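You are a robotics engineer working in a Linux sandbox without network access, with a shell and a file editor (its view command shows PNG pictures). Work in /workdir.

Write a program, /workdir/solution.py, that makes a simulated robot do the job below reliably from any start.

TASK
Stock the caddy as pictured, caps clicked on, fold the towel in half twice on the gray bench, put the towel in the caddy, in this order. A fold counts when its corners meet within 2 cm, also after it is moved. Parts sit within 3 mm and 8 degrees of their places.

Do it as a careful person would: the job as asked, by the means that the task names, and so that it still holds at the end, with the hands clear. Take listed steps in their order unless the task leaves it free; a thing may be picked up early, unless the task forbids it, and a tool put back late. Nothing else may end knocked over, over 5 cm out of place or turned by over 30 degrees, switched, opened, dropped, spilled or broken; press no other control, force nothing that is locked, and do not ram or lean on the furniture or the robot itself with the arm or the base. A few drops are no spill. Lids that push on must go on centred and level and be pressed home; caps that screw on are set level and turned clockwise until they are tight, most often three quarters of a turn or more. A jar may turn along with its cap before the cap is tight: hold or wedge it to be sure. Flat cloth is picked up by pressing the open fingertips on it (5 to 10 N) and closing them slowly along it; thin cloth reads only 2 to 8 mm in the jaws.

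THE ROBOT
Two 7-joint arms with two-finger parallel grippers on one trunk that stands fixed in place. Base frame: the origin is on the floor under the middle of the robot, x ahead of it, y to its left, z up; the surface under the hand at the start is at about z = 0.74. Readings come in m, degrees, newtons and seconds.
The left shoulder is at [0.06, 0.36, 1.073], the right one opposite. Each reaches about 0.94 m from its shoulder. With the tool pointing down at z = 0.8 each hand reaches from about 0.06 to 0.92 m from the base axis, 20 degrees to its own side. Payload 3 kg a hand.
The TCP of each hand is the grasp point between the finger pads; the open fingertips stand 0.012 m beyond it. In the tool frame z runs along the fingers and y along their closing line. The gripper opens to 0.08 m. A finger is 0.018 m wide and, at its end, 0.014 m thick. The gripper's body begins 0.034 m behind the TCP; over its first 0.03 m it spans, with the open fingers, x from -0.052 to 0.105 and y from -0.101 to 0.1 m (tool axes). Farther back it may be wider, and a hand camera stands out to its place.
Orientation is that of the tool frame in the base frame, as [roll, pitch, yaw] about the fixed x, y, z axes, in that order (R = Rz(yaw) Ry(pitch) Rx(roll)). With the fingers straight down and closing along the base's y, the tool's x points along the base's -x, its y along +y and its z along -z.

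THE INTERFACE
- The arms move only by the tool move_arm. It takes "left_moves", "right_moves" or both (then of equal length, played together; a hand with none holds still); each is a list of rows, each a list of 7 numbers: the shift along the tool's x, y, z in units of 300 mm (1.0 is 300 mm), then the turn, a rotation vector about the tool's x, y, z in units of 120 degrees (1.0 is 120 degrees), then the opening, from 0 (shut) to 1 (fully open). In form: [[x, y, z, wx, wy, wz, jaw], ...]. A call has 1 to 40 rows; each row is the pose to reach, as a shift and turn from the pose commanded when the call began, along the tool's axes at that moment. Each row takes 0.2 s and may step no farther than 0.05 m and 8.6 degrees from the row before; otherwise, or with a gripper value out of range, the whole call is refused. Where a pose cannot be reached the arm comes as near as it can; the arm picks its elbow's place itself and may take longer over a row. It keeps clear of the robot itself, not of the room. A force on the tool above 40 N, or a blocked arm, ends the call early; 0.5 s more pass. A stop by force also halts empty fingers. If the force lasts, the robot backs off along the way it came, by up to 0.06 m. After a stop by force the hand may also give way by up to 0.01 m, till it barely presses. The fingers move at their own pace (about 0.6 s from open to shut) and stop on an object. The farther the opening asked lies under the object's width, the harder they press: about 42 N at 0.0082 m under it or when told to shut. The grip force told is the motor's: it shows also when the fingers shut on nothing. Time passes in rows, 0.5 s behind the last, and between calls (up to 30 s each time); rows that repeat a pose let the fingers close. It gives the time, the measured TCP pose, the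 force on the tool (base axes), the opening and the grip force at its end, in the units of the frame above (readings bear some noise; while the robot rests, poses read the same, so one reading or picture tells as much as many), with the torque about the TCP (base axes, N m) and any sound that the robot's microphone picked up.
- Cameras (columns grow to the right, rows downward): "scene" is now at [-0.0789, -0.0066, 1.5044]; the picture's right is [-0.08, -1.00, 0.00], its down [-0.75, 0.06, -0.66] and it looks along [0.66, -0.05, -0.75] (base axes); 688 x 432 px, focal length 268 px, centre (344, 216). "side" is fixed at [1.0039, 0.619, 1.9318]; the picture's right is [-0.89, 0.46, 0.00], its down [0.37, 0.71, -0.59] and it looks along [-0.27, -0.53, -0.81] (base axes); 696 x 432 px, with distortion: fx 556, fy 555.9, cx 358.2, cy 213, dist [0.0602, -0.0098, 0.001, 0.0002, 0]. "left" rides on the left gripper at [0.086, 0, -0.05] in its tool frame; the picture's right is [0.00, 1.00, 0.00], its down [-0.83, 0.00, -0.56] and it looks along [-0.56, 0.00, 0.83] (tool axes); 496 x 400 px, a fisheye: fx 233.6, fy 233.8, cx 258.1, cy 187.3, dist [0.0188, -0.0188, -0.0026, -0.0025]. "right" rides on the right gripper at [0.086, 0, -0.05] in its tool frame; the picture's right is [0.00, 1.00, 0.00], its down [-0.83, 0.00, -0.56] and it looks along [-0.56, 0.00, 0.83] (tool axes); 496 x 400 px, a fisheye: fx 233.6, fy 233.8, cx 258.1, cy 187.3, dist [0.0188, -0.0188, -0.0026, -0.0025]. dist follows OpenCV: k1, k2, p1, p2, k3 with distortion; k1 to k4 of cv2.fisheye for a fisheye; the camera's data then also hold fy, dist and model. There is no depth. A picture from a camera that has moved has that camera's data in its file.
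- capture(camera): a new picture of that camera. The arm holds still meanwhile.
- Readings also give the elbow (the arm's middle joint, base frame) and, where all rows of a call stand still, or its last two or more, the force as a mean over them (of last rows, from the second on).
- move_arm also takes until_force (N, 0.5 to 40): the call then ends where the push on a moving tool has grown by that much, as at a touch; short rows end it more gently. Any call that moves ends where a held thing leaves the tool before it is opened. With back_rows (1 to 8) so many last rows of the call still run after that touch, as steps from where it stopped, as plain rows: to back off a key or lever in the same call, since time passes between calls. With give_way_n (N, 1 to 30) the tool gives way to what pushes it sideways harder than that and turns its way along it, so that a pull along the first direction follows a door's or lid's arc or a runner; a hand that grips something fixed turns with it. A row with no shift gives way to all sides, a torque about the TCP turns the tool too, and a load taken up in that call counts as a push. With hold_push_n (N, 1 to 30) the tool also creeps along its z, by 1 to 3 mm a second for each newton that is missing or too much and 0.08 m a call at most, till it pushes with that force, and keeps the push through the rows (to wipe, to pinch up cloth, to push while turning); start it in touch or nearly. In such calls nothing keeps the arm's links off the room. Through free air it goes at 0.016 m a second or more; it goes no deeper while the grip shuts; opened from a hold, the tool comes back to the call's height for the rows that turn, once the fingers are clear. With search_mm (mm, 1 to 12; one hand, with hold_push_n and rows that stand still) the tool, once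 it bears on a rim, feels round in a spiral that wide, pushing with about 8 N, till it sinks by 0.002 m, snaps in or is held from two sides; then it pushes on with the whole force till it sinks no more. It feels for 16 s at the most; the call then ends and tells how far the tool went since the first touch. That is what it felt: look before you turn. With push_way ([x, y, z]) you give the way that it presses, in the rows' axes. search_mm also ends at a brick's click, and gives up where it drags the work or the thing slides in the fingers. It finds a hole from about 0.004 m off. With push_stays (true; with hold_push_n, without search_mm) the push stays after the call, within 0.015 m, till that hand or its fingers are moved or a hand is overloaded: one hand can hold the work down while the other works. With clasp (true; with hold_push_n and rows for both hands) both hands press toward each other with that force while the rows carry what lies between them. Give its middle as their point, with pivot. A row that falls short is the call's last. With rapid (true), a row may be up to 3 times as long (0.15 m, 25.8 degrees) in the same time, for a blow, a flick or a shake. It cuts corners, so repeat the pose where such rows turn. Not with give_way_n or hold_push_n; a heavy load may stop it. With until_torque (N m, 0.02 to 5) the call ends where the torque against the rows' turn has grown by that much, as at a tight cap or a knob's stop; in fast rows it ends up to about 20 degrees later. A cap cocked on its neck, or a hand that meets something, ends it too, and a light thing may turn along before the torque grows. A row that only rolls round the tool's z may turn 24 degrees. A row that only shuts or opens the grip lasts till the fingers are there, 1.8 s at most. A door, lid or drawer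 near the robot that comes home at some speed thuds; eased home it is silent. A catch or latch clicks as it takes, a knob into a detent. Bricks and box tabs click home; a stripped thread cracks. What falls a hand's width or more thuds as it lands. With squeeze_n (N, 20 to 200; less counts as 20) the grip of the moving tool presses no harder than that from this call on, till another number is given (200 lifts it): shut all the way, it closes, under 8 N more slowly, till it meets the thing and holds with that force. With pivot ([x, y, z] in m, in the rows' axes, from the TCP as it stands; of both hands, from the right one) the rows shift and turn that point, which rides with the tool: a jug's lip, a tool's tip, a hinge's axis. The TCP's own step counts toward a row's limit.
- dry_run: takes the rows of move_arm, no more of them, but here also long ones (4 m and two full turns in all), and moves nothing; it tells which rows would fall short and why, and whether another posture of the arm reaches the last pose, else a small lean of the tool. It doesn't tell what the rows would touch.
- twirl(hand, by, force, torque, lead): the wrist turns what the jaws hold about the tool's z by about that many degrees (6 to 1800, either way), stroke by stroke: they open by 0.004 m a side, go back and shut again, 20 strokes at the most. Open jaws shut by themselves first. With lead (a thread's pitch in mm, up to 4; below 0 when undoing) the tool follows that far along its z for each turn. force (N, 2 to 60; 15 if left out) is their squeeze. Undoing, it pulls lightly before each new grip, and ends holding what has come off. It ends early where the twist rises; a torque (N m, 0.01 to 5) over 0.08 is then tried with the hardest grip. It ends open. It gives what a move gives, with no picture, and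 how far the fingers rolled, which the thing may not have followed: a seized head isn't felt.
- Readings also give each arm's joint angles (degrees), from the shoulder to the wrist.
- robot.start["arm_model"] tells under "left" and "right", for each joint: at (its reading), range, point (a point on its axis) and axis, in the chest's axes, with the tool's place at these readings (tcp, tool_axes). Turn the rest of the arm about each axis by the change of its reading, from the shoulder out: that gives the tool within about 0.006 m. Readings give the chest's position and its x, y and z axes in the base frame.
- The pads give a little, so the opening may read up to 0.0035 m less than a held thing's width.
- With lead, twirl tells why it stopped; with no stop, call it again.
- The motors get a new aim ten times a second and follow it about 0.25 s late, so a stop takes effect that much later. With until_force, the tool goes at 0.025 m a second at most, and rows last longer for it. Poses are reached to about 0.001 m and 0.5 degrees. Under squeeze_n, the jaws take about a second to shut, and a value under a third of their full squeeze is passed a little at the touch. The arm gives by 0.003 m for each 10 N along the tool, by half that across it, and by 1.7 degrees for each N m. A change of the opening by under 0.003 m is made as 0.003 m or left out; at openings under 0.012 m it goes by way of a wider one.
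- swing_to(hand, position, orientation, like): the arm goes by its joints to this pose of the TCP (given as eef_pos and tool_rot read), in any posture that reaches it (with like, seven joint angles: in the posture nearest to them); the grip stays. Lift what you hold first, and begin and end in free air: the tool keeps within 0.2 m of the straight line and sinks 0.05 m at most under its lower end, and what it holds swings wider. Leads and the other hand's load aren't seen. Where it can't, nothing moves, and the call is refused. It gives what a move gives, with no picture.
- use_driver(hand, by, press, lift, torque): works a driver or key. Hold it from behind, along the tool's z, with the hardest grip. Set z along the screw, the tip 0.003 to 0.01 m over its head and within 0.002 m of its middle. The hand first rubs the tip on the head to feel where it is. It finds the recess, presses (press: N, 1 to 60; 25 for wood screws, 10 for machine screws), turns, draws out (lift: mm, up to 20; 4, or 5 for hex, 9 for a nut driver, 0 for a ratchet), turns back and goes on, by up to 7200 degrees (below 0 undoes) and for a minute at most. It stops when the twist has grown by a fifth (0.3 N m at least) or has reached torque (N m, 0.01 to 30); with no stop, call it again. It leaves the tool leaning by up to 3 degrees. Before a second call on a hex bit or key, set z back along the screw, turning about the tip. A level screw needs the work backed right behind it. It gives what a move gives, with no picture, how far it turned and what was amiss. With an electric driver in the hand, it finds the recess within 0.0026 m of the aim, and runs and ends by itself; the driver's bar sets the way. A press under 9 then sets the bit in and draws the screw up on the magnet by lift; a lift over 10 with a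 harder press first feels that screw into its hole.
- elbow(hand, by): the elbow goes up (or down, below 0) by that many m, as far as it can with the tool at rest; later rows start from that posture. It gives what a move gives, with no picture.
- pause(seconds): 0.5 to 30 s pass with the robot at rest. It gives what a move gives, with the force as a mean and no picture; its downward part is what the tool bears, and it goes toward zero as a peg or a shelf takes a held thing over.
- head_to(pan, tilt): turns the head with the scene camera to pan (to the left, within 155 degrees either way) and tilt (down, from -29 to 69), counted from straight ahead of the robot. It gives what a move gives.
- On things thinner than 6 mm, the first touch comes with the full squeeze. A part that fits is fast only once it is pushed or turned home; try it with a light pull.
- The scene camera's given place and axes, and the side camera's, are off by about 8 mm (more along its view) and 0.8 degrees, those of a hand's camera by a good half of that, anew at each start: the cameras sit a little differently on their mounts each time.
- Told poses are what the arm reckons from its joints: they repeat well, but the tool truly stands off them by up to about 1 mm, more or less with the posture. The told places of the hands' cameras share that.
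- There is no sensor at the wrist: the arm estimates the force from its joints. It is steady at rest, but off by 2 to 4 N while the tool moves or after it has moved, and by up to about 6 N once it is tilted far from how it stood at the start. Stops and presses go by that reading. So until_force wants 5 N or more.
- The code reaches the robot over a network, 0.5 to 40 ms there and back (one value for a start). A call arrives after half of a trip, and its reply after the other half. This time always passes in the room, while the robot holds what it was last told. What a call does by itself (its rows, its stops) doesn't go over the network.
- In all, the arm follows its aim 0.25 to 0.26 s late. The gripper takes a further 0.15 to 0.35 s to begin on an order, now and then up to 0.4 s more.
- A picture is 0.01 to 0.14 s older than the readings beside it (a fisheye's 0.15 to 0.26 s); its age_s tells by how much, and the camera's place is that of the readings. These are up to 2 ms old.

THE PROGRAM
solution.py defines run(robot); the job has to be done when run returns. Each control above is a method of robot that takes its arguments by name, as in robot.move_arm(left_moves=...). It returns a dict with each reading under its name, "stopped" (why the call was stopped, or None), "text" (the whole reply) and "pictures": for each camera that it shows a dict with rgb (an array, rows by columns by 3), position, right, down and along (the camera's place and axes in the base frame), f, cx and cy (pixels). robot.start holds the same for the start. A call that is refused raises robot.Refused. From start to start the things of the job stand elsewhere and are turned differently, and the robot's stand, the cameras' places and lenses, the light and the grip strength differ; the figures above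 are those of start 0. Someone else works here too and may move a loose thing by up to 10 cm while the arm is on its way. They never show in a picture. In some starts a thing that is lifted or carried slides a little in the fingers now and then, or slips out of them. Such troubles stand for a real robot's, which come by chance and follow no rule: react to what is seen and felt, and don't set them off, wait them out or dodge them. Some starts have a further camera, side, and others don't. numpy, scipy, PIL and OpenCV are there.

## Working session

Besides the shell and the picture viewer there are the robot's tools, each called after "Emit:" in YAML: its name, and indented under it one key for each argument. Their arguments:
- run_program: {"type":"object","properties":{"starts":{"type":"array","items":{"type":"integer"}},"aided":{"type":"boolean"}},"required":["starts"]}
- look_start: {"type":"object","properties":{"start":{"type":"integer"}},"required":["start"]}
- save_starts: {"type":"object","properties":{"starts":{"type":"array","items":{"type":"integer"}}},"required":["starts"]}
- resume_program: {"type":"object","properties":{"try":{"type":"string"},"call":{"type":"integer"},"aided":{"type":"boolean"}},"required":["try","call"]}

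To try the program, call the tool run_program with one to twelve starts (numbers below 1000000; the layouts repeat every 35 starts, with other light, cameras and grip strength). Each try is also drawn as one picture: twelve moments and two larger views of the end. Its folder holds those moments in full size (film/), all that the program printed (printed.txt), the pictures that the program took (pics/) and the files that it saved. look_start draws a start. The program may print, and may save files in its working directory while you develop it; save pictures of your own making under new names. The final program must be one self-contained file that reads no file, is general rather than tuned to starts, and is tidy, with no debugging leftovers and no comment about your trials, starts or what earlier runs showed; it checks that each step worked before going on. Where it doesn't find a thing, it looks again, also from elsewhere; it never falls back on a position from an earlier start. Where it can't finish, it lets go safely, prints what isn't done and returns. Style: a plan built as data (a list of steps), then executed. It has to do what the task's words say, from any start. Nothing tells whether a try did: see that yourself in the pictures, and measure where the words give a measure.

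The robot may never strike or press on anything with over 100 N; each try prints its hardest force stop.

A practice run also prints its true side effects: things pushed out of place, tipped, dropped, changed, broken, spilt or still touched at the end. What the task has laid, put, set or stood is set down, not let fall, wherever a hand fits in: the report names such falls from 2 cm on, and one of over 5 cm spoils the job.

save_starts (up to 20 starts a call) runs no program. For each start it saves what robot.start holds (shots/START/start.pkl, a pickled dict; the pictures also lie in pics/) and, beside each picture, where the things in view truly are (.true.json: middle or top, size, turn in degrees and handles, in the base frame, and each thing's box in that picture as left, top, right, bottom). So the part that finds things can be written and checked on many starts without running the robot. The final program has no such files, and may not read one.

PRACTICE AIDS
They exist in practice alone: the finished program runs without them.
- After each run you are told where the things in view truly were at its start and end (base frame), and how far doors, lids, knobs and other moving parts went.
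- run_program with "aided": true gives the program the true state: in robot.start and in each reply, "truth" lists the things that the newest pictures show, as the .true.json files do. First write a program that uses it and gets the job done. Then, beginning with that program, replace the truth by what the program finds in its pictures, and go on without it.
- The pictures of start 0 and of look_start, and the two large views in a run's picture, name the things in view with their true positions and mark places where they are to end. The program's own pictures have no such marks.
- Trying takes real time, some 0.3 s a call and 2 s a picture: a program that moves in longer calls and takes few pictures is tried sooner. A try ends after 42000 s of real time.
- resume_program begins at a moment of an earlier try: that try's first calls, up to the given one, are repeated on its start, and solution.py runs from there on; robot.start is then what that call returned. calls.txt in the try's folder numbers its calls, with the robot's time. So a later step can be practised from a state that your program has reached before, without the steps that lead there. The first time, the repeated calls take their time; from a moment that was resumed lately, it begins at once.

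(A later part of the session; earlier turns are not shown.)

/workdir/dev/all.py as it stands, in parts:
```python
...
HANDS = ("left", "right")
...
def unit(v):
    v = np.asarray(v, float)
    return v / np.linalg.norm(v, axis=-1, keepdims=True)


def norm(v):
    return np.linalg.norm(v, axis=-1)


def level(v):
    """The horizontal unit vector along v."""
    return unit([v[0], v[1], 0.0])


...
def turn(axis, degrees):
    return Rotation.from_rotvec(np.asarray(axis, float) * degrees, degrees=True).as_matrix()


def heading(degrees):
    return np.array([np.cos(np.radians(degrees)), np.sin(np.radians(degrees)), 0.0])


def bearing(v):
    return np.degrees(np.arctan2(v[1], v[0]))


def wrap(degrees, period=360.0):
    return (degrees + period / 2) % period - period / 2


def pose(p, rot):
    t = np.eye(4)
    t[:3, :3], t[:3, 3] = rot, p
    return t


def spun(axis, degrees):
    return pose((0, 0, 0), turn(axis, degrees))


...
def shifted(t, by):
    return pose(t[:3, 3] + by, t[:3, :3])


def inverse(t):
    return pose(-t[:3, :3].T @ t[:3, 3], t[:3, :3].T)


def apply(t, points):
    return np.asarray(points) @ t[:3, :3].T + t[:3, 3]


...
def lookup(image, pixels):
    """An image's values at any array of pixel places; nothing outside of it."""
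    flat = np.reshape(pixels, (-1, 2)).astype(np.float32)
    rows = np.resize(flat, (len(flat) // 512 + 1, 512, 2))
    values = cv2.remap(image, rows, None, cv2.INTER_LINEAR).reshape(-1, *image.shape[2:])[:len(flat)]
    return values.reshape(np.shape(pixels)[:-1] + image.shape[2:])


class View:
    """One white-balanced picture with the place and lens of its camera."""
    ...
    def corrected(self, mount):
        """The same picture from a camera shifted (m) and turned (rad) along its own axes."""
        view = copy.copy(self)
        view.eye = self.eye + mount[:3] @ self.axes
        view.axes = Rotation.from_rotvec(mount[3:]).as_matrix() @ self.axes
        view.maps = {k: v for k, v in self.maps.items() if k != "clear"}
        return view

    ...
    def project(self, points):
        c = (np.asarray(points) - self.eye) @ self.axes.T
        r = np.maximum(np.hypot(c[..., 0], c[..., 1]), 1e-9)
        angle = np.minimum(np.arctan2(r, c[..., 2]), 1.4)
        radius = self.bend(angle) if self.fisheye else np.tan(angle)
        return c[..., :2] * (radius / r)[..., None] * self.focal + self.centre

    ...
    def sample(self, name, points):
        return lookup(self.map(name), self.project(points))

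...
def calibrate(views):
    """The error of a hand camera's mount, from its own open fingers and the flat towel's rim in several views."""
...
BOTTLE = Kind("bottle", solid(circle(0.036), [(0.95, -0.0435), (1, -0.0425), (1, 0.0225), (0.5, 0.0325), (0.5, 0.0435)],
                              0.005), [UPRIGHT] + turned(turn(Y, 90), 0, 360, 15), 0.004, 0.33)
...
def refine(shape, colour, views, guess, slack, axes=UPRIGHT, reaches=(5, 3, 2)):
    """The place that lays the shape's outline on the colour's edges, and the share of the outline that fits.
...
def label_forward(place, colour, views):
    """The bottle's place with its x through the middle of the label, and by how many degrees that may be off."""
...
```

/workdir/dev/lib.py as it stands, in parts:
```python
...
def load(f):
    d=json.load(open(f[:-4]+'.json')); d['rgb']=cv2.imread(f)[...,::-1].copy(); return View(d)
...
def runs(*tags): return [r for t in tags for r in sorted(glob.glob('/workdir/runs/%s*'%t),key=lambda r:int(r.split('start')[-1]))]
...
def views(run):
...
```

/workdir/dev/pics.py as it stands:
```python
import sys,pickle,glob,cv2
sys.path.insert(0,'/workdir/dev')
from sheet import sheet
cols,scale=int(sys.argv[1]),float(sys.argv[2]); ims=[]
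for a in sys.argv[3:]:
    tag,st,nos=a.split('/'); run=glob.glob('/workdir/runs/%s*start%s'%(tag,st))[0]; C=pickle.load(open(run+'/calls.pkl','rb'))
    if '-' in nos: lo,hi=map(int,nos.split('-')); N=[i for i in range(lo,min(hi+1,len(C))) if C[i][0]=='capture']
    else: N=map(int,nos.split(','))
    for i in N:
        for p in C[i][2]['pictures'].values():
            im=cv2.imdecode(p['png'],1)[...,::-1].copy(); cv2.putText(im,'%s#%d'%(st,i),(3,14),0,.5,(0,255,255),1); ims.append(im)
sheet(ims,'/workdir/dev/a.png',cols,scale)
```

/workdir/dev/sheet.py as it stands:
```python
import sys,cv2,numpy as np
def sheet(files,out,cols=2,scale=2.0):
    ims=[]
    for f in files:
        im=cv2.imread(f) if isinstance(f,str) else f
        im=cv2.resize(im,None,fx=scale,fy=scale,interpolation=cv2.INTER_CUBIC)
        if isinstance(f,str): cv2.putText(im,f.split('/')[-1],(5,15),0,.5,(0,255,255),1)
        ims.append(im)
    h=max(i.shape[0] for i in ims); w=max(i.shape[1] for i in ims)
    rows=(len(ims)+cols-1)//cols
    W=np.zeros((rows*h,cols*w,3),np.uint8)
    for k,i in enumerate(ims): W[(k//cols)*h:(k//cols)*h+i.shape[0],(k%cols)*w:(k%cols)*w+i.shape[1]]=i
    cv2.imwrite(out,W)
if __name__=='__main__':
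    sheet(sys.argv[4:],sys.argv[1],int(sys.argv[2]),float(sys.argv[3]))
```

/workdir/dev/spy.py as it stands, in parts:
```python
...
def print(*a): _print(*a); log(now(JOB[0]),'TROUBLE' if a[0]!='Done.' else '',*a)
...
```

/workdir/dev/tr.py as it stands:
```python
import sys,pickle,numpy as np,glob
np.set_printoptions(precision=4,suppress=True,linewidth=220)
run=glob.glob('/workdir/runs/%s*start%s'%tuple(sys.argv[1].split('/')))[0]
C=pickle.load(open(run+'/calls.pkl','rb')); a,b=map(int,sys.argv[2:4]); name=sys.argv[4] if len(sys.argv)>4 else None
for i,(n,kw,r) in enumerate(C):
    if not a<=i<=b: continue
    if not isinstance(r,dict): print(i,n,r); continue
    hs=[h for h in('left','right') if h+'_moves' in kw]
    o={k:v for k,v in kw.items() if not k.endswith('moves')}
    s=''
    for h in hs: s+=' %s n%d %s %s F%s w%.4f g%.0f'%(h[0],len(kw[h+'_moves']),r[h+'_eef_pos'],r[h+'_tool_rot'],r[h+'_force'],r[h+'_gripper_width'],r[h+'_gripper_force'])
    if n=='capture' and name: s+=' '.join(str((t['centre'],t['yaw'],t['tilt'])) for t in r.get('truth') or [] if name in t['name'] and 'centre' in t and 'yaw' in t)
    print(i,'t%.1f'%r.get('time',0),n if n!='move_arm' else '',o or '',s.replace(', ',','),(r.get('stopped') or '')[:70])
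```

```bash
cd /workdir/dev; ./brief.sh 051_start7; ./brief.sh 051_start18 | head -30; ./brief.sh 051_start21 | head -50
```

```text
== 051_start7
#31 t33 SURVEY  [#31 pol l set_ 15>75 →0] [#52 pol r LAST] 
  #61 t103 stopped in row 5 (right hand): the held thing left the tool
  #63 t104 TROUBLE stock the polish bottle: the polish bottle is not in the grip
#94 t140 SURVEY  [#94 pol l set_ 21>75 →0] [#115 pol r LAST] 
  #124 t206 stopped in row 5 (right hand): the held thing left the tool
  #126 t207 TROUBLE stock the polish bottle: the polish bottle is not in the grip
#157 t244 SURVEY  [#157 pol l set_ 20>70 →0] [#178 pol r LAST] [#199 cle l set_ 45>45 →0] [#220 cle r LAST] [#248 fir r LAST] SNAP [#274 sec l turn 0>0 →180] 
  #288 grip q0.70 d[0.9,-0.0,-0.8] 0.4° guess e[4.1,-1.3,-1.9] t90/89 w 0.0253
 [#307 sec r LAST] 
  #320 grip q0.70 d[-0.8,-0.0,-2.0] 1.3° guess e[0.9,1.0,-2.4] t0/1 w 0.0248
 SNAP [#325 red l set_ 45>45 →0] [#346 red r LAST] 
  #363 t644 search: [0.0002, 0.0002, 0.0]
 [#368 blu r LAST]
== 051_start18
#31 t33 SURVEY  [#31 pol l set_ 25>70 →0] [#52 pol r LAST] [#73 cle l set_ 55>35 →0] [#94 cle r LAST] 
  #111 t190 search: [-0.0017, -0.0001, -0.0169] sank
 [#123 fir r LAST] SNAP [#149 sec r set_ 0>0 →90] [#169 sec l set_ 20>56 →14] 
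  #178 t333 left hand out of reach, approached as far as the arm can: row 22 (row 22: joint 1 at its end (1 is at the shoulder); short by 0.011 m and 9.0 degrees)
  #183 grip q0.81 d[-1.2,0.9,0.5] 0.9° guess e[-0.9,-0.5,-2.3] t14/14 w 0.0248
 [#193 sec r LAST] 
  #204 grip q0.69 d[2.2,-0.0,-1.6] 9.0° guess e[2.3,-1.0,-0.8] t0/6 w 0.025
  #204 t380 TROUBLE cap the cleaner bottle: the second cap does not go in
#240 t428 SURVEY  [#247 sec r LAST] SNAP [#265 red r LAST] 
  #281 t521 search: [0.0007, 0.002, 0.0001] | stopped in row 1 (right hand): the force on the tool passed its limit at 48 N (the readings are from a
 [#286 blu r LAST]
== 051_start21
#31 t33 SURVEY  [#38 pol r LAST] 
  #53 grip q0.88 d[4.6,0.0,-0.4] 7.6° guess e[-1.0,-6.0,-0.6] t0/6 y-1 w 0.0347
 [#67 cle r LAST] 
  #84 t141 search: [-0.0021, 0.0012, -0.0021] | stopped in row 1 (right hand): the force on the tool passed its limit at 55 N (the readings are from
  #88 grip q0.59 d[2.9,0.1,-2.2] 7.6° guess e[0.6,4.4,-2.3] t0/7 y5 w 0.0346
 [#102 fir l set_ 0>0 →0] [#122 fir r LAST] SNAP [#148 sec r LAST] 
  #165 t292 search: [0.0018, -0.0032, -0.0016]
  #166 t293 TROUBLE cap the cleaner bottle: the second cap does not go in
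#202 t344 SURVEY  [#209 sec r LAST] SNAP [#227 red l set_ 20>70 →0] 
  #236 t414 left hand out of reach, approached as far as the arm can: row 26 (row 26: joint 1, 2 at its end (1 is at the shoulder); short by 0.004 m and 5.0 degrees)
  #241 grip q0.84 d[-5.3,0.4,5.2] 5.1° guess e[-0.3,0.3,-0.1] t0/180 w 0.0385
 [#251 red r LAST] 
  #255 pick q0.68 d[-1.8,2.7,0.1] 1.9° red block e[-0.9,2.3,-1.1] t0/175
  #262 grip q0.86 d[-1.6,1.2,-2.3] 7.1° guess e[1.6,1.5,-0.8] t0/178 w 0.0243
  #265 grip q0.79 d[0.1,-0.5,-0.1] 0.7° guess e[0.2,2.6,1.7] t1/172 w 0.0243
  #268 t485 search: [-0.0058, -0.0014, -0.0053]
  #273 t493 TROUBLE stock the red block: the red block is not in its seat
#304 t528 SURVEY  red block None  
  #304 t528 TROUBLE stock the red block: the red block is not in sight
#336 t568 SURVEY  red block None  
  #336 t568 TROUBLE stock the red block: the red block is not in sight
#375 t625 SURVEY  red block None  
  #375 t625 TROUBLE stock the red block: the red block is not in sight
  #375 t625 TROUBLE Not done: stock the red block, stock the blue block, look at the towel, fold the towel in half, fold it in half again, slide it next to the caddy, draw it into the caddy, l
  R 21
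  END calls 376 cpu 53
```

```bash
cd /workdir/dev; python tr.py 051/18 40 122 bottle | cut -c1-200 | awk 'NR>12' | grep -v "pause" | tail -62
```

```text
52 t0.0 capture {'camera': 'left'} ([0.621,0.111,0.784],-34.0,0) ([0.372,0.037,0.759],-179.0,89) ([0.29,0.211,0.753],88.0,90) ([0.505,0.168,0.76],138.0,0) 
53 t88.0    l n17 [0.3801,0.4998,1.0497] [-179.8,0.1,119.8] F[-0.9,-0.9,0.5] w0.0798 g0 
54 t93.2    r n20 [0.6338,0.1214,0.8964] [-179.9,-10.2,-131.3] F[0.8,-1.0,0.5] w0.0580 g0 
56 t0.0 capture {'camera': 'right'} ([0.621,0.111,0.784],-34.0,0) ([0.372,0.037,0.759],-179.0,89) ([0.29,0.211,0.753],88.0,90) ([0.505,0.168,0.76],138.0,0) 
57 t95.1    r n2 [0.6285,0.118,0.8634] [179.9,-9.9,-133.5] F[-0.5,0.5,0.1] w0.0580 g0 
58 t98.2  {'until_force': 9}  r n3 [0.6202,0.1108,0.8005] [179.8,-9.9,-133.4] F[1.5,-0.3,1.0] w0.0580 g0 
59 t99.4  {'squeeze_n': 30}  r n3 [0.6207,0.1111,0.7995] [-179.9,-10.2,-133.9] F[0.9,-0.4,1.3] w0.0345 g27 
60 t100.5    r n3 [0.6212,0.1106,0.8202] [-179.9,-10.2,-133.9] F[-0.6,1.5,-0.5] w0.0343 g28 
61 t104.8    r n19 [0.3289,-0.3613,0.9057] [179.7,-10.1,179.9] F[0.2,0.2,-1.3] w0.0343 g28 
63 t0.0 capture {'camera': 'right'} ([0.329,-0.361,0.89],-81.0,1) ([0.372,0.037,0.759],-179.0,89) ([0.29,0.211,0.753],88.0,90) ([0.505,0.168,0.76],138.0,0) 
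64 t107.5    r n4 [0.33,-0.3619,0.8395] [179.8,-9.7,180.0] F[0.7,-0.4,-0.4] w0.0343 g28 
66 t0.0 capture {'camera': 'right'} ([0.33,-0.361,0.824],-81.0,1) ([0.372,0.037,0.759],-179.0,89) ([0.29,0.211,0.753],88.0,90) ([0.505,0.168,0.76],138.0,0) 
67 t109.7    r n2 [0.3301,-0.3619,0.8275] [-179.7,-9.8,179.9] F[-0.5,1.2,-1.1] w0.0343 g28 
68 t112.8  {'until_force': 6}  r n12 [0.3298,-0.3625,0.8054] [179.8,-9.8,180.0] F[-0.2,0.0,-0.2] w0.0343 g28 stopped in row 12 (right hand): the force on the tool changed by as mu
69 t114.3    r n1 [0.3299,-0.3625,0.8053] [179.8,-9.8,-179.9] F[-0.6,0.4,0.8] w0.0462 g0 
70 t115.8    r n5 [0.3293,-0.3617,0.8757] [179.8,-9.7,-179.9] F[-0.4,-0.4,-0.2] w0.0462 g0 
71 t117.8    r n5 [0.3731,-0.3624,0.9125] [-180.0,-20.2,179.8] F[-1.1,0.2,1.8] w0.0800 g0 
73 t0.0 capture {'camera': 'right'} ([0.33,-0.362,0.79],-81.0,0) ([0.372,0.037,0.759],-179.0,89) ([0.29,0.211,0.753],88.0,90) ([0.505,0.168,0.76],138.0,0) 
74 t122.7    r n11 [0.3809,-0.4999,1.0501] [179.7,-0.1,-119.7] F[-0.9,-0.3,0.0] w0.0800 g0 
75 t127.7    l n18 [0.371,-0.0583,0.8159] [-179.8,-55.0,89.9] F[-2.7,-2.5,3.0] w0.0590 g0 
77 t0.0 capture {'camera': 'left'} ([0.33,-0.362,0.79],-81.0,0) ([0.372,0.037,0.759],-179.0,89) ([0.29,0.211,0.753],88.0,90) ([0.505,0.168,0.76],138.0,0) 
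78 t129.4    l n1 [0.3739,-0.0271,0.7955] [-179.9,-55.0,90.4] F[-2.3,-4.3,2.4] w0.0590 g0 
79 t132.6  {'until_force': 9}  l n2 [0.3728,0.0258,0.7579] [-179.9,-55.0,90.4] F[-2.9,-4.6,4.1] w0.0590 g0 
80 t134.7  {'squeeze_n': 30}  l n3 [0.3727,0.0258,0.7578] [-179.9,-55.0,89.9] F[-3.1,-4.5,3.8] w0.0345 g28 
81 t135.8    l n3 [0.3728,0.0263,0.7777] [-179.9,-55.0,89.9] F[-2.6,-3.0,2.6] w0.0345 g28 
82 t140.5    l n21 [0.5803,0.0509,0.8273] [179.6,35.1,120.1] F[-0.8,0.5,-1.9] w0.0345 g27 
84 t0.0 capture {'camera': 'left'} ([0.33,-0.362,0.79],-81.0,0) ([0.579,0.052,0.816],-88.0,1) ([0.29,0.211,0.753],88.0,90) ([0.505,0.168,0.76],138.0,0) 
85 t142.9    l n3 [0.5801,0.0505,0.8059] [-179.9,34.8,120.2] F[-1.0,0.3,0.8] w0.0345 g27 
86 t144.2  {'until_force': 5}  l n4 [0.5791,0.0494,0.7979] [179.9,35.3,119.8] F[-1.5,0.9,0.6] w0.0345 g27 
87 t145.4    l n1 [0.5793,0.0494,0.798] [179.9,35.3,119.8] F[-1.3,0.7,1.4] w0.0465 g0 
88 t146.9    l n5 [0.5793,0.0491,0.8677] [-180.0,35.2,119.8] F[0.2,0.8,-0.6] w0.0465 g0 
89 t149.1    l n8 [0.5772,0.0847,0.9104] [-179.9,15.2,94.4] F[-2.0,-0.6,0.1] w0.0800 g0 
91 t0.0 capture {'camera': 'left'} ([0.33,-0.362,0.79],-81.0,0) ([0.579,0.052,0.784],-89.0,4) ([0.29,0.211,0.753],88.0,90) ([0.505,0.168,0.76],138.0,0) 
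92 t154.1    l n17 [0.5462,0.0353,0.9106] [179.7,15.0,-156.2] F[-1.2,0.0,0.8] w0.0800 g0 
94 t0.0 capture {'camera': 'left'} ([0.33,-0.362,0.79],-81.0,0) ([0.579,0.052,0.784],-89.0,4) ([0.29,0.211,0.753],88.0,90) ([0.505,0.168,0.76],138.0,0) 
95 t161.9    l n17 [0.3781,0.4998,1.0492] [179.9,0.1,120.1] F[-1.1,-0.9,0.3] w0.0800 g0 
96 t166.6    r n17 [0.593,0.0398,0.8979] [-180.0,-9.9,134.4] F[-0.4,-0.9,0.3] w0.0590 g0 
98 t0.0 capture {'camera': 'right'} ([0.33,-0.362,0.79],-81.0,0) ([0.579,0.052,0.784],-89.0,4) ([0.29,0.211,0.753],88.0,90) ([0.505,0.168,0.76],138.0,0) 
99 t168.6    r n2 [0.5873,0.0451,0.8649] [179.9,-9.9,135.7] F[-1.0,0.1,0.5] w0.0590 g0 
100 t171.8  {'until_force': 9}  r n3 [0.5784,0.0528,0.799] [-179.4,-10.0,135.5] F[-0.2,-0.5,0.8] w0.0590 g0 
101 t172.9  {'squeeze_n': 30}  r n3 [0.5789,0.0526,0.8003] [-179.9,-9.9,135.6] F[-0.9,-0.2,0.6] w0.0355 g28 
102 t174.0    r n3 [0.5791,0.0522,0.8197] [-179.9,-9.9,135.7] F[-0.9,-0.1,-1.7] w0.0355 g28 
103 t178.3    r n19 [0.328,-0.4199,0.9052] [179.7,-9.9,134.9] F[-1.0,0.3,-1.7] w0.0343 g23 
105 t0.0 capture {'camera': 'right'} ([0.33,-0.362,0.79],-81.0,0) ([0.329,-0.42,0.889],-90.0,3) ([0.29,0.211,0.753],88.0,90) ([0.505,0.168,0.76],138.0,0) 
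106 t180.8    r n3 [0.329,-0.419,0.8399] [179.5,-10.0,127.8] F[-0.1,-0.6,-0.5] w0.0343 g23 
108 t0.0 capture {'camera': 'right'} ([0.33,-0.362,0.79],-81.0,0) ([0.329,-0.419,0.823],-98.0,3) ([0.29,0.211,0.753],88.0,90) ([0.505,0.168,0.76],138.0,0) 
109 t183.1    r n2 [0.3297,-0.4202,0.8269] [179.9,-10.5,126.5] F[-0.3,-0.9,-0.2] w0.0343 g23 
110 t184.5  {'until_force': 6}  r n12 [0.33,-0.4208,0.8235] [179.9,-10.4,126.5] F[0.4,-0.2,-0.1] w0.0343 g23 stopped in row 5 (right hand): the force on the tool changed by as muc
111 t189.9  {'hold_push_n': 8, 'search_mm': 4, 'push_way': [-0.18051914525055998, -0.00171665518789893, 0.9835699727487479]}  r n1 [0.328,-0.4206,0.8061] [-179.7,-10.3,126.0] F[-1.6,-0.6,-0.6] w0.0343
112 t190.8    r n1 [0.328,-0.4206,0.8061] [-179.7,-10.3,126.0] F[-1.4,-0.6,0.2] w0.0462 g0 
113 t192.3    r n5 [0.328,-0.4207,0.8764] [-179.7,-10.3,126.0] F[1.2,-0.1,0.0] w0.0462 g0 
114 t195.5    r n11 [0.372,-0.4203,0.9129] [179.8,-19.9,-179.7] F[-1.6,0.6,0.5] w0.0800 g0 
116 t0.0 capture {'camera': 'right'} ([0.33,-0.363,0.79],-81.0,0) ([0.329,-0.421,0.79],-99.0,0) ([0.29,0.211,0.753],88.0,90) ([0.505,0.168,0.76],138.0,0) 
117 t199.3    r n11 [0.3796,-0.4996,1.0497] [-180.0,-0.2,-120.2] F[-1.0,-0.1,-0.1] w0.0800 g0 
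118 t202.7    l n14 [0.5023,0.1807,0.8889] [180.0,4.9,101.8] F[-0.7,0.4,0.2] w0.0800 g0 
120 t0.0 capture {'camera': 'left'} ([0.33,-0.363,0.79],-81.0,0) ([0.329,-0.421,0.79],-99.0,0) ([0.29,0.211,0.753],88.0,90) ([0.505,0.168,0.76],138.0,0) 
121 t207.9    l n18 [0.4945,0.1608,0.8895] [-179.9,5.0,-148.5] F[-1.5,0.0,0.1] w0.0800 g0 
```

```bash
cd /workdir/runs; grep -n "grip q\|around\|check_seat\|pick q" 051_start18/log.txt | head -24 | cut -c1-140
```

```text
3:    #35 pick q0.74 d[-1.2,-1.0,-0.0] 0.3° polish bottle e[-0.1,-1.9,-0.0] t90/90
4:    #42 grip q0.59 d[-1.8,0.8,3.1] 1.1° guess e[-0.1,-0.1,-0.2] t0/0 y-171 w 0.0338
6:#52 t82   around polish bottle e[-0.5,-0.6,-0.5] t0/0 y-7 ±2
8:    #56 pick q0.69 d[0.2,0.3,-0.1] 2.5° polish bottle e[-0.3,-0.3,-0.6] t0/0 y-10
9:    #63 grip q0.85 d[-2.0,-0.0,-0.2] 1.3° guess e[0.0,-0.0,-0.8] t0/1 y-9 w 0.0343
11:    #66 grip q0.85 d[-2.3,-0.0,-0.3] 1.3° guess e[0.1,-0.8,-0.8] t0/1 y-9 w 0.0343
15:    #73 check_seat q0.72 d[-0.5,-0.4,0.0] 0.2° polish bottle e[-0.6,-0.2,0.0] t0/0 y-9
17:    #77 pick q0.80 d[0.6,1.6,-0.0] 0.4° cleaner bottle e[0.7,1.5,-1.0] t90/89
18:    #84 grip q0.81 d[-0.4,-0.3,0.2] 5.0° guess e[1.0,-1.4,-1.4] t0/1 y118 w 0.0345
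20:#94 t155   around cleaner bottle e[0.6,0.8,-0.5] t0/4 y-2 ±2
22:    #98 pick q0.56 d[-0.6,0.0,-0.0] 1.2° cleaner bottle e[-0.0,0.8,-0.5] t0/4 y-0
23:    #105 grip q0.81 d[-3.2,-0.3,0.4] 0.8° guess e[-0.7,0.1,-0.4] t0/3 y-0 w 0.0343
25:    #108 grip q0.79 d[-3.7,-0.5,0.9] 0.8° guess e[0.1,0.0,0.4] t1/3 y8 w 0.0343
30:    #116 check_seat q0.71 d[-0.4,-1.0,-0.0] 1.8° cleaner bottle e[-0.1,-0.2,0.1] t0/0 y11
31:#123 t209   around first cap e[0.7,-0.2,-0.4] t0/0 ±0
33:    #127 pick q0.87 d[-1.0,0.5,-0.1] 0.5° first cap e[-0.3,0.3,-0.5] t0/0
34:    #135 grip q0.85 d[-0.4,-0.1,-1.9] 2.3° guess e[-0.1,-0.7,-0.8] t0/0 w 0.025
36:    #138 grip q0.76 d[-0.2,-0.1,-1.8] 2.4° guess e[-0.1,-0.7,-1.6] t0/0 w 0.025
41:#149 t266   around second cap e[0.8,-0.6,0.0] t90/90 ±0
43:    #152 pick q0.64 d[0.2,0.1,-0.1] 0.2° first cap e[1.0,-0.5,-0.1] t90/90
44:    #159 grip q0.71 d[-1.3,0.3,-0.3] 2.3° guess e[0.3,-0.5,0.2] t90/90 w 0.0248
46:#169 t302   around second cap e[0.3,-0.1,0.0] t90/90 ±0
48:    #173 pick q0.82 d[0.7,-0.9,-0.1] 0.8° first cap e[1.0,-1.0,-0.1] t90/90
50:    #183 grip q0.81 d[-1.2,0.9,0.5] 0.9° guess e[-0.9,-0.5,-2.3] t14/14 w 0.0248
```

```bash
cd /workdir/dev; python pics.py 3 1.0 051/18/49,52,73,105,108,116
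```

```text
(no output)
```

View /workdir/dev/a.png

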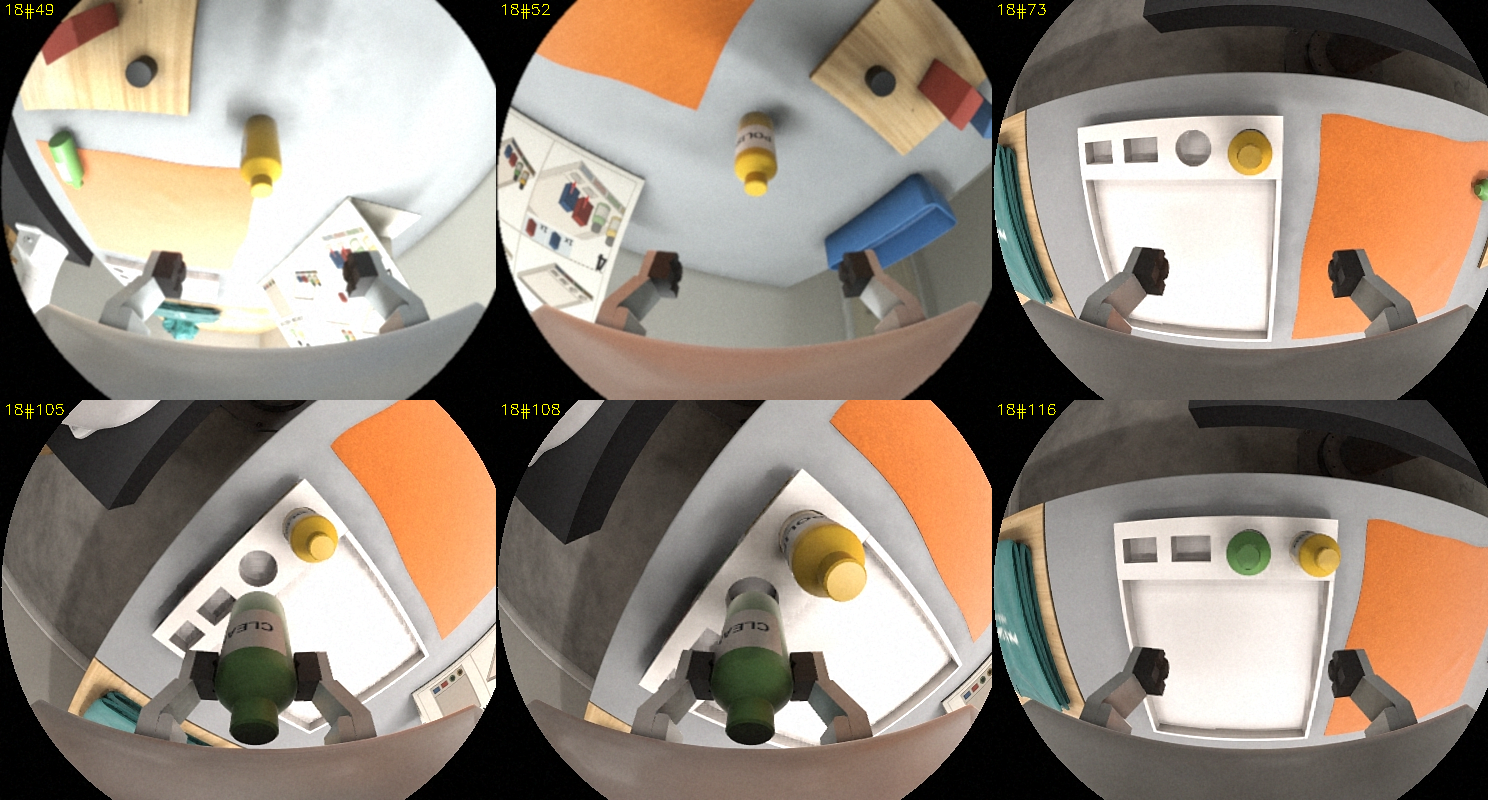

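```bash
cd /workdir/dev; cat > mk_lab.py <<'E'
exec(open('/workdir/dev/lib.py').read())
out=[]
for run in runs('050','051','04'):
    try: V,C=views(run)
    except Exception: continue
    if not any(t['name']=='polish bottle' and abs(t['centre'][1]-[u for u in C[0][2]['truth'] if u['name']=='towel'][0]['centre'][1]+.24)<.02 for v in V[-30:] for t in v.truth or [] if 'centre' in t and any(u['name']=='towel' for u in C[0][2]['truth'])): continue
    M={h:calibrate([v for v in V if v.hand==h][:6]) for h in HANDS}
    for v in V[12:]:
        for t in v.truth or []:
            if t['name'] in('polish bottle','cleaner bottle') and t['tilt']<12:
                d=np.array(t['centre'])-v.eye
                if norm(d)<.26 and unit(d)@v.axes[2]>.75 and norm(d[:2])>.045:
                    held=norm(np.array(t['centre'])-v.tool[:3,3])<.03 and v.opening<.04
                    out.append(dict(run=run.split('/')[-1],no=v.no,pic={k:x for k,x in C[v.no][2]['pictures'][v.hand].items() if k!='rgb'},hand=v.hand,tool=v.tool,opening=v.opening,mount=M[v.hand],t=t,held=held))
    print(run[-11:],len(out),end='; ',flush=True)
pickle.dump(out,open('lab.pkl','wb'))
E
timeout 560 python mk_lab.py; ls -la lab.pkl
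```

```text
/050_start3 35; /050_start8 81; 050_start12 114; 050_start14 147; 050_start16 184; 050_start17 214; 050_start18 246; 050_start22 280; 050_start23 310; 050_start24 341; 050_start26 371; 050_start27 402; /051_start1 436; /051_start7 473; /051_start8 517; /051_start9 556; 051_start18 593; 051_start19 629; 051_start21 689; 051_start29 726; 051_start30 755; 051_start32 785; /047_start0 822; /046_start2 862; /042_start4 870; /044_start4 972; Traceback (most recent call last):
  File "/workdir/dev/mk_lab.py", line 7, in <module>
    M={h:calibrate([v for v in V if v.hand==h][:6]) for h in HANDS}
         ~~~~~~~~~^^^^^^^^^^^^^^^^^^^^^^^^^^^^^^^^^
  File "/workdir/dev/all.py", line 347, in calibrate
    fingers = views[0].corrected(np.zeros(6))
              ~~~~~^^^
IndexError: list index out of range
ls: cannot access 'lab.pkl': No such file or directory
```

```bash
cd /workdir/dev; sed -i "s/    M={h:calibrate/    if min(sum(v.hand==h for v in V) for h in HANDS)<7 or C[1][0]!='capture': continue\n    M={h:calibrate/; s/print(run\[-11:\],len(out),end='; ',flush=True)/pass/" mk_lab.py; timeout 570 python mk_lab.py; ls -la lab.pkl; python -c "
import pickle;D=pickle.load(open('lab.pkl','rb'));print(len(D),sum(d['held'] for d in D),len({d['run'] for d in D}))"
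```

```text
-rw-r--r-- 1 agent agent 242785802 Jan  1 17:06 lab.pkl
1255 166 34
```

```bash
cd /workdir/dev; cat > lablib.py <<'E'
exec(open('/workdir/dev/lib.py').read())
def lab_cases(sel=lambda d:True):
    for d in pickle.load(open('/workdir/dev/lab.pkl','rb')):
        d['true']=pose(d['t']['centre'],turn(Z,d['t']['yaw']-90)); d['colour']='yellow' if 'polish' in d['t']['name'] else 'green'
        d['side']=wrap(bearing(np.array(d['pic']['position'])-d['t']['centre'])-d['t']['yaw']+90)
        d['seated']=abs(d['t']['centre'][2]-.79)<.002
        if not sel(d): continue
        p=dict(d['pic']); p['rgb']=cv2.imdecode(p['png'],1)
        d['v']=View(p,d['hand'],d['tool'],d['opening']).corrected(d['mount']); yield d
E
cat > t_lab.py <<'E'
exec(open('/workdir/dev/lablib.py').read())
ims=[]; seen=set()
for d in lab_cases(lambda d:d['held'] and d['t']['tilt']<4):
    if (d['run'],d['colour']) in seen: continue
    seen.add((d['run'],d['colour'])); v=d['v']
    P=refine(BOTTLE.shape,d['colour'],[v],d['true'],(.002,.002,.001,2,2,.1),reaches=(4,2))[0]
    a=np.arange(-150,150); z=np.arange(.024,-.044,-.0006)
    G=np.stack(np.broadcast_arrays(.018*np.cos(np.radians(a))[None],.018*np.sin(np.radians(a))[None],z[:,None]),-1)
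    im=(lookup(v.rgb,v.project(apply(P,G)))*255).astype(np.uint8); im[:,abs(wrap(a-d['side']))>75]=0
    im[:8,[60,150,240]]=(255,0,255); im[-40:,[60,150,240]]=(255,0,255); cv2.putText(im,d['run'][-7:],(3,108),0,.4,(0,255,255),1); ims.append(im)
print(len(ims)); sheet(ims[:40],'/workdir/dev/a.png',5,1.0)
E
python t_lab.py
```

```text
68
```

View /workdir/dev/a.png

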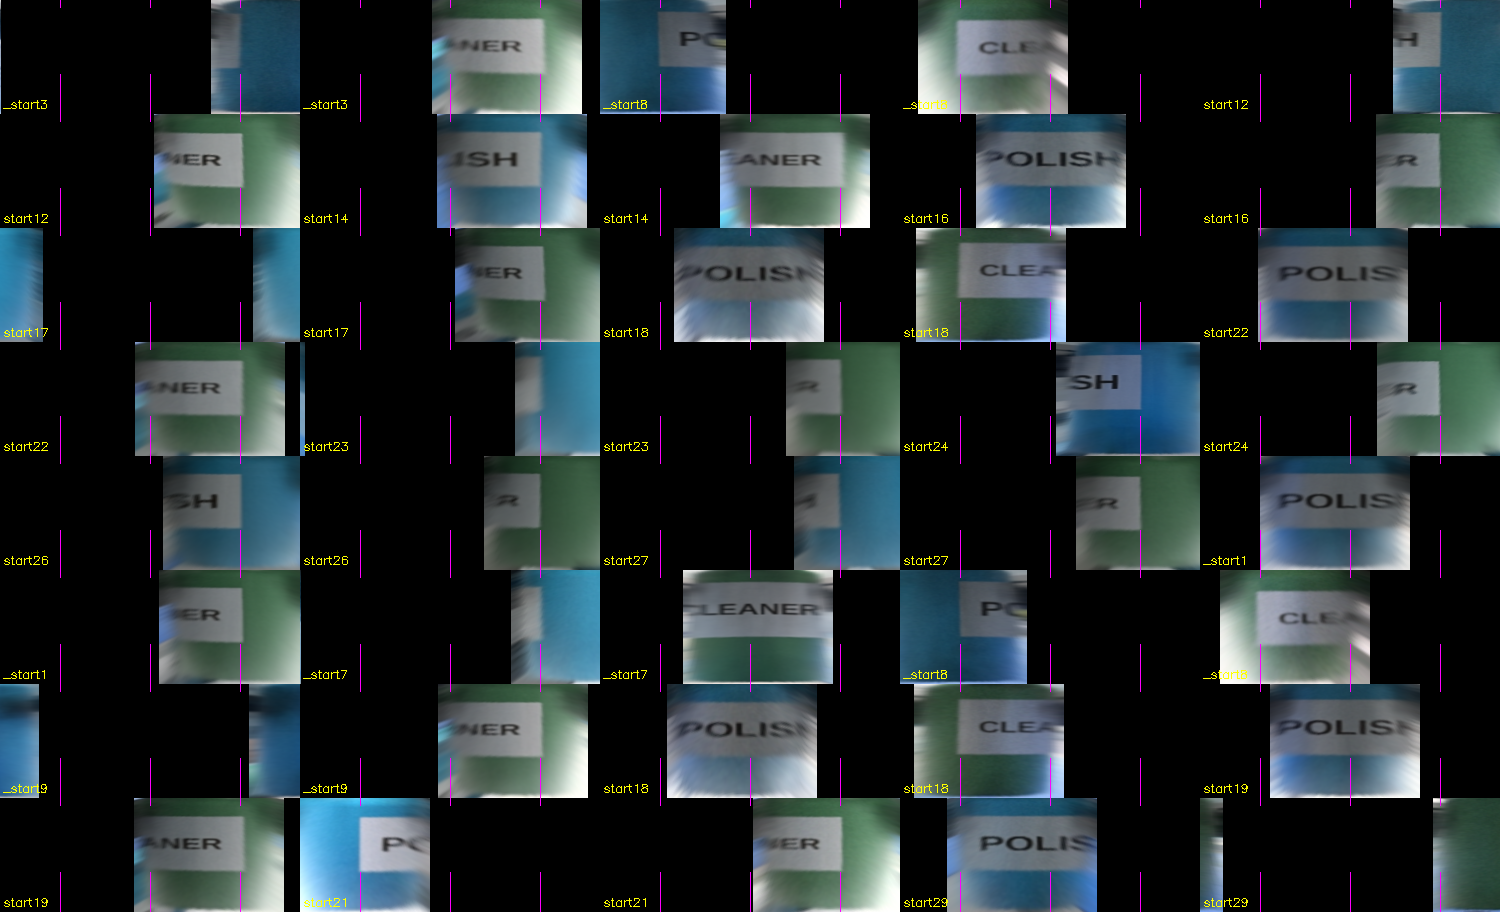

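```bash
cd /workdir/dev; cat > t_lab2.py <<'E'
exec(open('/workdir/dev/lablib.py').read())
def label_edge(place,view,colour):
    ahead=wrap(bearing(apply(inverse(place),view.eye)))
    side=np.sign(ahead); a=90*side+np.arange(-28,29)
    ring=np.array([heading(x) for x in a])*.018
    P=apply(place,ring+np.array([-.016,-.013,-.01,.004,.007,.01])[:,None,None]*Z)
    pale=view.sample('pale',P); 
    fall=-side*ndimage.gaussian_filter1d(pale,2.5,1,order=1); f=np.median(fall,0)
    k=8+np.argmax(f[8:-8]); w=np.maximum(f-.6*f[k],0)*(abs(np.arange(len(f))-k)<7)
    at=w@a/w.sum()
    sight=unit(view.eye-P[3,k]); facing=level(sight)@(place[:3,:3]@ring[k]/.018)
    return at-90*side,f[k],facing,view.sample('clear',P[:,k]).min(),np.hypot(*sight[:2])
rng=np.random.default_rng(0); R=[]
for d in lab_cases(lambda d:35<abs(d['side'])<145 and d['t']['tilt']<5):
    v=d['v']; G=shifted(d['true'],rng.normal(0,.0006,3))
    if d['held']:
        y=v.tool[:3,1]; G=shifted(G,y*((v.tool[:3,3]-G[:3,3])@y))
    G=G@spun(Z,rng.normal(0,4))
    Pr,q=refine(BOTTLE.shape,d['colour'],[v],G,(.002,.002,.0003,1,1,.01),reaches=(3,2))
    Pn,qn=refine(BOTTLE.shape,None,[v],G,(.002,.002,.0003,1,1,.01),reaches=(3,2))
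    row=dict(run=d['run'],no=d['no'],held=d['held'],seated=d['seated'],col=d['colour'],q=q,dist=norm(v.eye-G[:3,3]),tilt=d['t']['tilt'])
    for n,P in(('g',G),('r',Pr),('n',Pn)):
        by,f,fac,cl,lev=label_edge(P,v,d['colour']); row[n]=wrap(bearing(P[:3,0])+by-bearing(d['true'][:3,0])); 
    row.update(f=f,fac=fac,cl=cl,lev=lev)
    Po,dd=label_forward(G,d['colour'],[v]); row['old']=wrap(bearing(Po[:3,0])-bearing(d['true'][:3,0])); row['doubt']=dd
    R.append(row)
pickle.dump(R,open('lab2.pkl','wb'))
E
cat > t_lab3.py <<'E'
import pickle,numpy as np
R=pickle.load(open('lab2.pkl','rb'))
for cls,sel in(('held',lambda r:r['held']),('free',lambda r:not r['held'] and not r['seated']),('seat',lambda r:not r['held'] and r['seated'])):
  for col in('yellow','green'):
    for lo,hi in((.6,.8),(.8,.93),(.93,1.1)):
        S=[r for r in R if sel(r) and r['col']==col and lo<=r['fac']<hi and r['cl']>.9 and r['f']>.015 and r['lev']>.45 and r['q']>.45]
        if S: print(cls,col[0],lo,len(S),' '.join('%s %.1f/%.1f/%.1f'%(k,*np.percentile(np.abs([r[k] for r in S]),(50,90,100))) for k in('old','g','r','n')),'f%.3f'%np.percentile([r['f'] for r in S],10))
E
python t_lab2.py; python t_lab3.py
```

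```text
/workdir/dev/t_lab2.py:10: RuntimeWarning: invalid value encountered in scalar divide
  at=w@a/w.sum()
bash: 14467 Killed                     python t_lab2.py
Traceback (most recent call last):
  File "/workdir/dev/t_lab3.py", line 2, in <module>
    R=pickle.load(open('lab2.pkl','rb'))
                  ~~~~^^^^^^^^^^^^^^^^^
FileNotFoundError: [Errno 2] No such file or directory: 'lab2.pkl'
```

```bash
cd /workdir/dev; sed -i "s/.corrected(d\['mount'\]); yield d/.corrected(d['mount']); yield d; del d['v']/" lablib.py; python t_lab2.py 2>/dev/null; python t_lab3.py
```

```text
held y 0.6 6 old 2.4/49.9/50.7 g 2.6/3.7/4.3 r 1.4/2.9/3.0 n 1.0/2.5/2.9 f0.062
held y 0.8 7 old 1.2/22.6/51.4 g 0.5/4.5/5.7 r 1.0/1.2/1.4 n 0.9/1.2/1.3 f0.081
held y 0.93 10 old 0.8/1.4/1.5 g 0.7/1.4/1.4 r 0.9/1.4/1.7 n 0.7/1.2/1.7 f0.116
held g 0.6 15 old 1.8/6.4/7.4 g 1.2/6.4/7.5 r 2.4/2.8/3.3 n 2.4/2.8/3.2 f0.051
held g 0.8 23 old 1.2/2.4/5.3 g 0.8/2.6/5.5 r 1.6/2.9/3.3 n 1.5/2.5/2.9 f0.073
held g 0.93 25 old 0.9/1.8/2.4 g 0.7/1.8/2.5 r 1.6/3.1/4.0 n 1.1/2.5/3.0 f0.090
free y 0.6 10 old 6.0/69.3/94.0 g 3.3/8.7/9.9 r 2.3/4.5/5.5 n 2.3/3.9/4.7 f0.037
free y 0.8 14 old 4.0/7.7/8.3 g 3.4/7.2/8.6 r 2.1/3.2/4.0 n 1.8/2.8/3.7 f0.066
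free y 0.93 11 old 3.9/7.5/7.7 g 3.6/7.0/7.7 r 2.2/2.8/3.0 n 2.2/2.7/2.8 f0.083
free g 0.6 16 old 1.7/5.9/51.7 g 1.1/6.5/12.1 r 2.1/4.0/4.4 n 1.7/3.3/4.0 f0.055
free g 0.8 11 old 3.0/58.0/113.5 g 2.3/5.5/6.2 r 2.6/4.3/4.8 n 2.4/3.6/4.3 f0.059
free g 0.93 16 old 2.7/7.6/8.4 g 2.9/7.1/9.0 r 1.9/2.7/2.9 n 1.8/2.4/2.5 f0.061
seat y 0.8 1 old 5.0/5.0/5.0 g 4.4/4.4/4.4 r 3.5/3.5/3.5 n 3.3/3.3/3.3 f0.051
seat y 0.93 1 old 0.8/0.8/0.8 g 0.4/0.4/0.4 r 0.6/0.6/0.6 n 0.3/0.3/0.3 f0.020
seat g 0.6 11 old 2.6/101.6/116.9 g 2.2/6.3/8.4 r 3.4/3.7/4.1 n 2.9/3.3/3.9 f0.020
seat g 0.8 3 old 1.0/1.8/2.0 g 0.6/1.3/1.5 r 1.9/2.8/3.0 n 1.9/2.0/2.1 f0.050
```

```bash
cd /workdir/dev; sed -i "s/row.update(f=f,/row.update(side=d['side'],f=f,/" t_lab2.py; python t_lab2.py 2>/dev/null; python - <<'E'
import pickle,numpy as np
R=pickle.load(open('lab2.pkl','rb'))
for cls,sel in(('held',lambda r:r['held']),('free',lambda r:not r['held'])):
  for col in('yellow','green'):
    s=''
    for lo,hi in((35,55),(55,75),(75,105),(105,125),(125,145)):
        S=[r['n']*np.sign(r['side']) for r in R if sel(r) and r['col']==col and lo<=abs(r['side'])<hi and r['cl']>.9 and r['f']>.03 and r['lev']>.45 and r['q']>.45]
        if S: s+=' | %d: n%d %.1f±%.1f'%(lo,len(S),np.mean(S),np.std(S))
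    print(cls,col[0],s)
E
```

```text
held y  | 35: n2 2.5±0.4 | 55: n4 0.9±0.2 | 75: n10 0.7±0.5 | 105: n6 0.7±0.6 | 125: n6 0.9±0.5
held g  | 35: n7 3.0±0.9 | 55: n30 2.0±0.6 | 75: n24 1.1±1.0 | 105: n6 0.4±0.3 | 125: n2 0.2±0.0
free y  | 35: n3 2.6±0.4 | 55: n6 2.7±0.6 | 75: n11 2.1±0.5 | 105: n10 1.5±0.7 | 125: n7 1.7±1.9
free g  | 35: n4 2.9±0.6 | 55: n13 2.7±1.0 | 75: n13 1.7±0.4 | 105: n10 1.3±0.8 | 125: n12 1.2±0.9
```

```bash
cd /workdir/dev; sed -i "s/for x in a\])\*.018/for x in a])*.0184/; s/pale=view.sample('pale',P); /pale=np.exp(view.sample('pale',P)); pale\/=pale.mean()/; s/ring\[k\]\/.018/ring[k]\/.0184/" t_lab2.py; python t_lab2.py 2>/dev/null; python t_lab3.py | cut -d' ' -f1-4,11-; python - <<'E'
import pickle,numpy as np
R=pickle.load(open('lab2.pkl','rb'))
for cls,sel in(('held',lambda r:r['held']),('free',lambda r:not r['held'])):
  for col in('yellow','green'):
    s=''
    for lo,hi in((35,55),(55,75),(75,105),(105,125),(125,145)):
        S=[r['n']*np.sign(r['side']) for r in R if sel(r) and r['col']==col and lo<=abs(r['side'])<hi and r['cl']>.9 and r['f']>.03 and r['lev']>.45 and r['q']>.45]
        if S: s+=' | %d: n%d %.1f±%.1f'%(lo,len(S),np.mean(S),np.std(S))
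    print(cls,col[0],s)
for r in R:
    if abs(r['n'])>4 and r['cl']>.9 and r['f']>.025 and r['fac']>.6: print({k:round(float(v),2) if not isinstance(v,str) else v for k,v in r.items() if k not in('g','r','old','doubt')})
E
```

```text
held y 0.6 5 n 1.1/1.6/1.9 f0.057
held y 0.8 8 n 0.7/1.5/1.5 f0.078
held y 0.93 10 n 0.4/0.8/1.7 f0.100
held g 0.6 13 n 0.9/1.5/1.8 f0.049
held g 0.8 26 n 0.7/1.6/2.4 f0.067
held g 0.93 25 n 0.7/2.0/2.5 f0.085
free y 0.6 11 n 1.1/3.4/3.6 f0.033
free y 0.8 14 n 1.0/1.6/1.9 f0.064
free y 0.93 11 n 1.2/1.5/1.8 f0.073
free g 0.6 18 n 1.0/2.0/2.3 f0.037
free g 0.8 11 n 1.2/2.4/2.6 f0.058
free g 0.93 17 n 1.1/1.5/1.8 f0.058
seat y 0.8 1 n 1.8/1.8/1.8 f0.051
seat y 0.93 1 n 1.2/1.2/1.2 f0.021
seat g 0.6 10 n 1.4/1.8/2.0 f0.019
seat g 0.8 4 n 2.2/2.3/2.3 f0.040
held y  | 35: n2 0.6±0.5 | 55: n4 -0.2±0.1 | 75: n10 0.4±0.5 | 105: n6 1.2±0.6 | 125: n7 2.1±0.6
held g  | 35: n7 0.8±0.9 | 55: n30 0.9±0.6 | 75: n24 0.9±0.7 | 105: n6 0.7±0.3 | 125: n2 1.4±0.2
free y  | 35: n3 0.6±0.3 | 55: n6 1.1±0.4 | 75: n11 1.1±0.4 | 105: n10 1.0±0.5 | 125: n7 1.4±1.7
free g  | 35: n4 0.9±0.6 | 55: n13 1.2±0.8 | 75: n13 1.1±0.4 | 105: n10 1.1±0.8 | 125: n13 1.5±0.9
{'run': '050_start3', 'no': 188.0, 'held': 0.0, 'seated': 1.0, 'col': 'yellow', 'q': 0.31, 'dist': 0.22, 'tilt': 0.0, 'n': -12.32, 'side': 75.06, 'f': 0.03, 'fac': 1.0, 'cl': 1.0, 'lev': 0.57}
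{'run': '050_start12', 'no': 114.0, 'held': 0.0, 'seated': 1.0, 'col': 'yellow', 'q': 0.21, 'dist': 0.22, 'tilt': 0.0, 'n': -20.26, 'side': 86.04, 'f': 0.03, 'fac': 0.96, 'cl': 1.0, 'lev': 0.61}
{'run': '051_start9', 'no': 104.0, 'held': 0.0, 'seated': 1.0, 'col': 'yellow', 'q': 0.32, 'dist': 0.22, 'tilt': 0.0, 'n': -15.06, 'side': 74.83, 'f': 0.04, 'fac': 1.0, 'cl': 1.0, 'lev': 0.58}
{'run': '051_start18', 'no': 275.0, 'held': 0.0, 'seated': 1.0, 'col': 'green', 'q': 0.11, 'dist': 0.22, 'tilt': 0.0, 'n': -11.92, 'side': 98.63, 'f': 0.03, 'fac': 0.93, 'cl': 1.0, 'lev': 0.69}
{'run': '046_start2', 'no': 105.0, 'held': 0.0, 'seated': 1.0, 'col': 'yellow', 'q': 0.33, 'dist': 0.22, 'tilt': 0.0, 'n': -9.29, 'side': 70.07, 'f': 0.03, 'fac': 0.98, 'cl': 1.0, 'lev': 0.6}
{'run': '046_start5', 'no': 112.0, 'held': 0.0, 'seated': 1.0, 'col': 'yellow', 'q': 0.12, 'dist': 0.17, 'tilt': 0.0, 'n': 4.47, 'side': 88.6, 'f': 0.03, 'fac': 0.99, 'cl': 1.0, 'lev': 0.83}
{'run': '047_start7', 'no': 103.0, 'held': 0.0, 'seated': 1.0, 'col': 'yellow', 'q': 0.29, 'dist': 0.22, 'tilt': 0.0, 'n': -15.72, 'side': 72.92, 'f': 0.03, 'fac': 1.0, 'cl': 1.0, 'lev': 0.61}
{'run': '047_start9', 'no': 125.0, 'held': 0.0, 'seated': 1.0, 'col': 'yellow', 'q': 0.27, 'dist': 0.22, 'tilt': 0.0, 'n': -14.64, 'side': 74.77, 'f': 0.04, 'fac': 1.0, 'cl': 1.0, 'lev': 0.59}
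{'run': '047_start22', 'no': 78.0, 'held': 0.0, 'seated': 1.0, 'col': 'yellow', 'q': 0.3, 'dist': 0.21, 'tilt': 0.0, 'n': -4.12, 'side': 68.67, 'f': 0.03, 'fac': 0.94, 'cl': 1.0, 'lev': 0.61}
```

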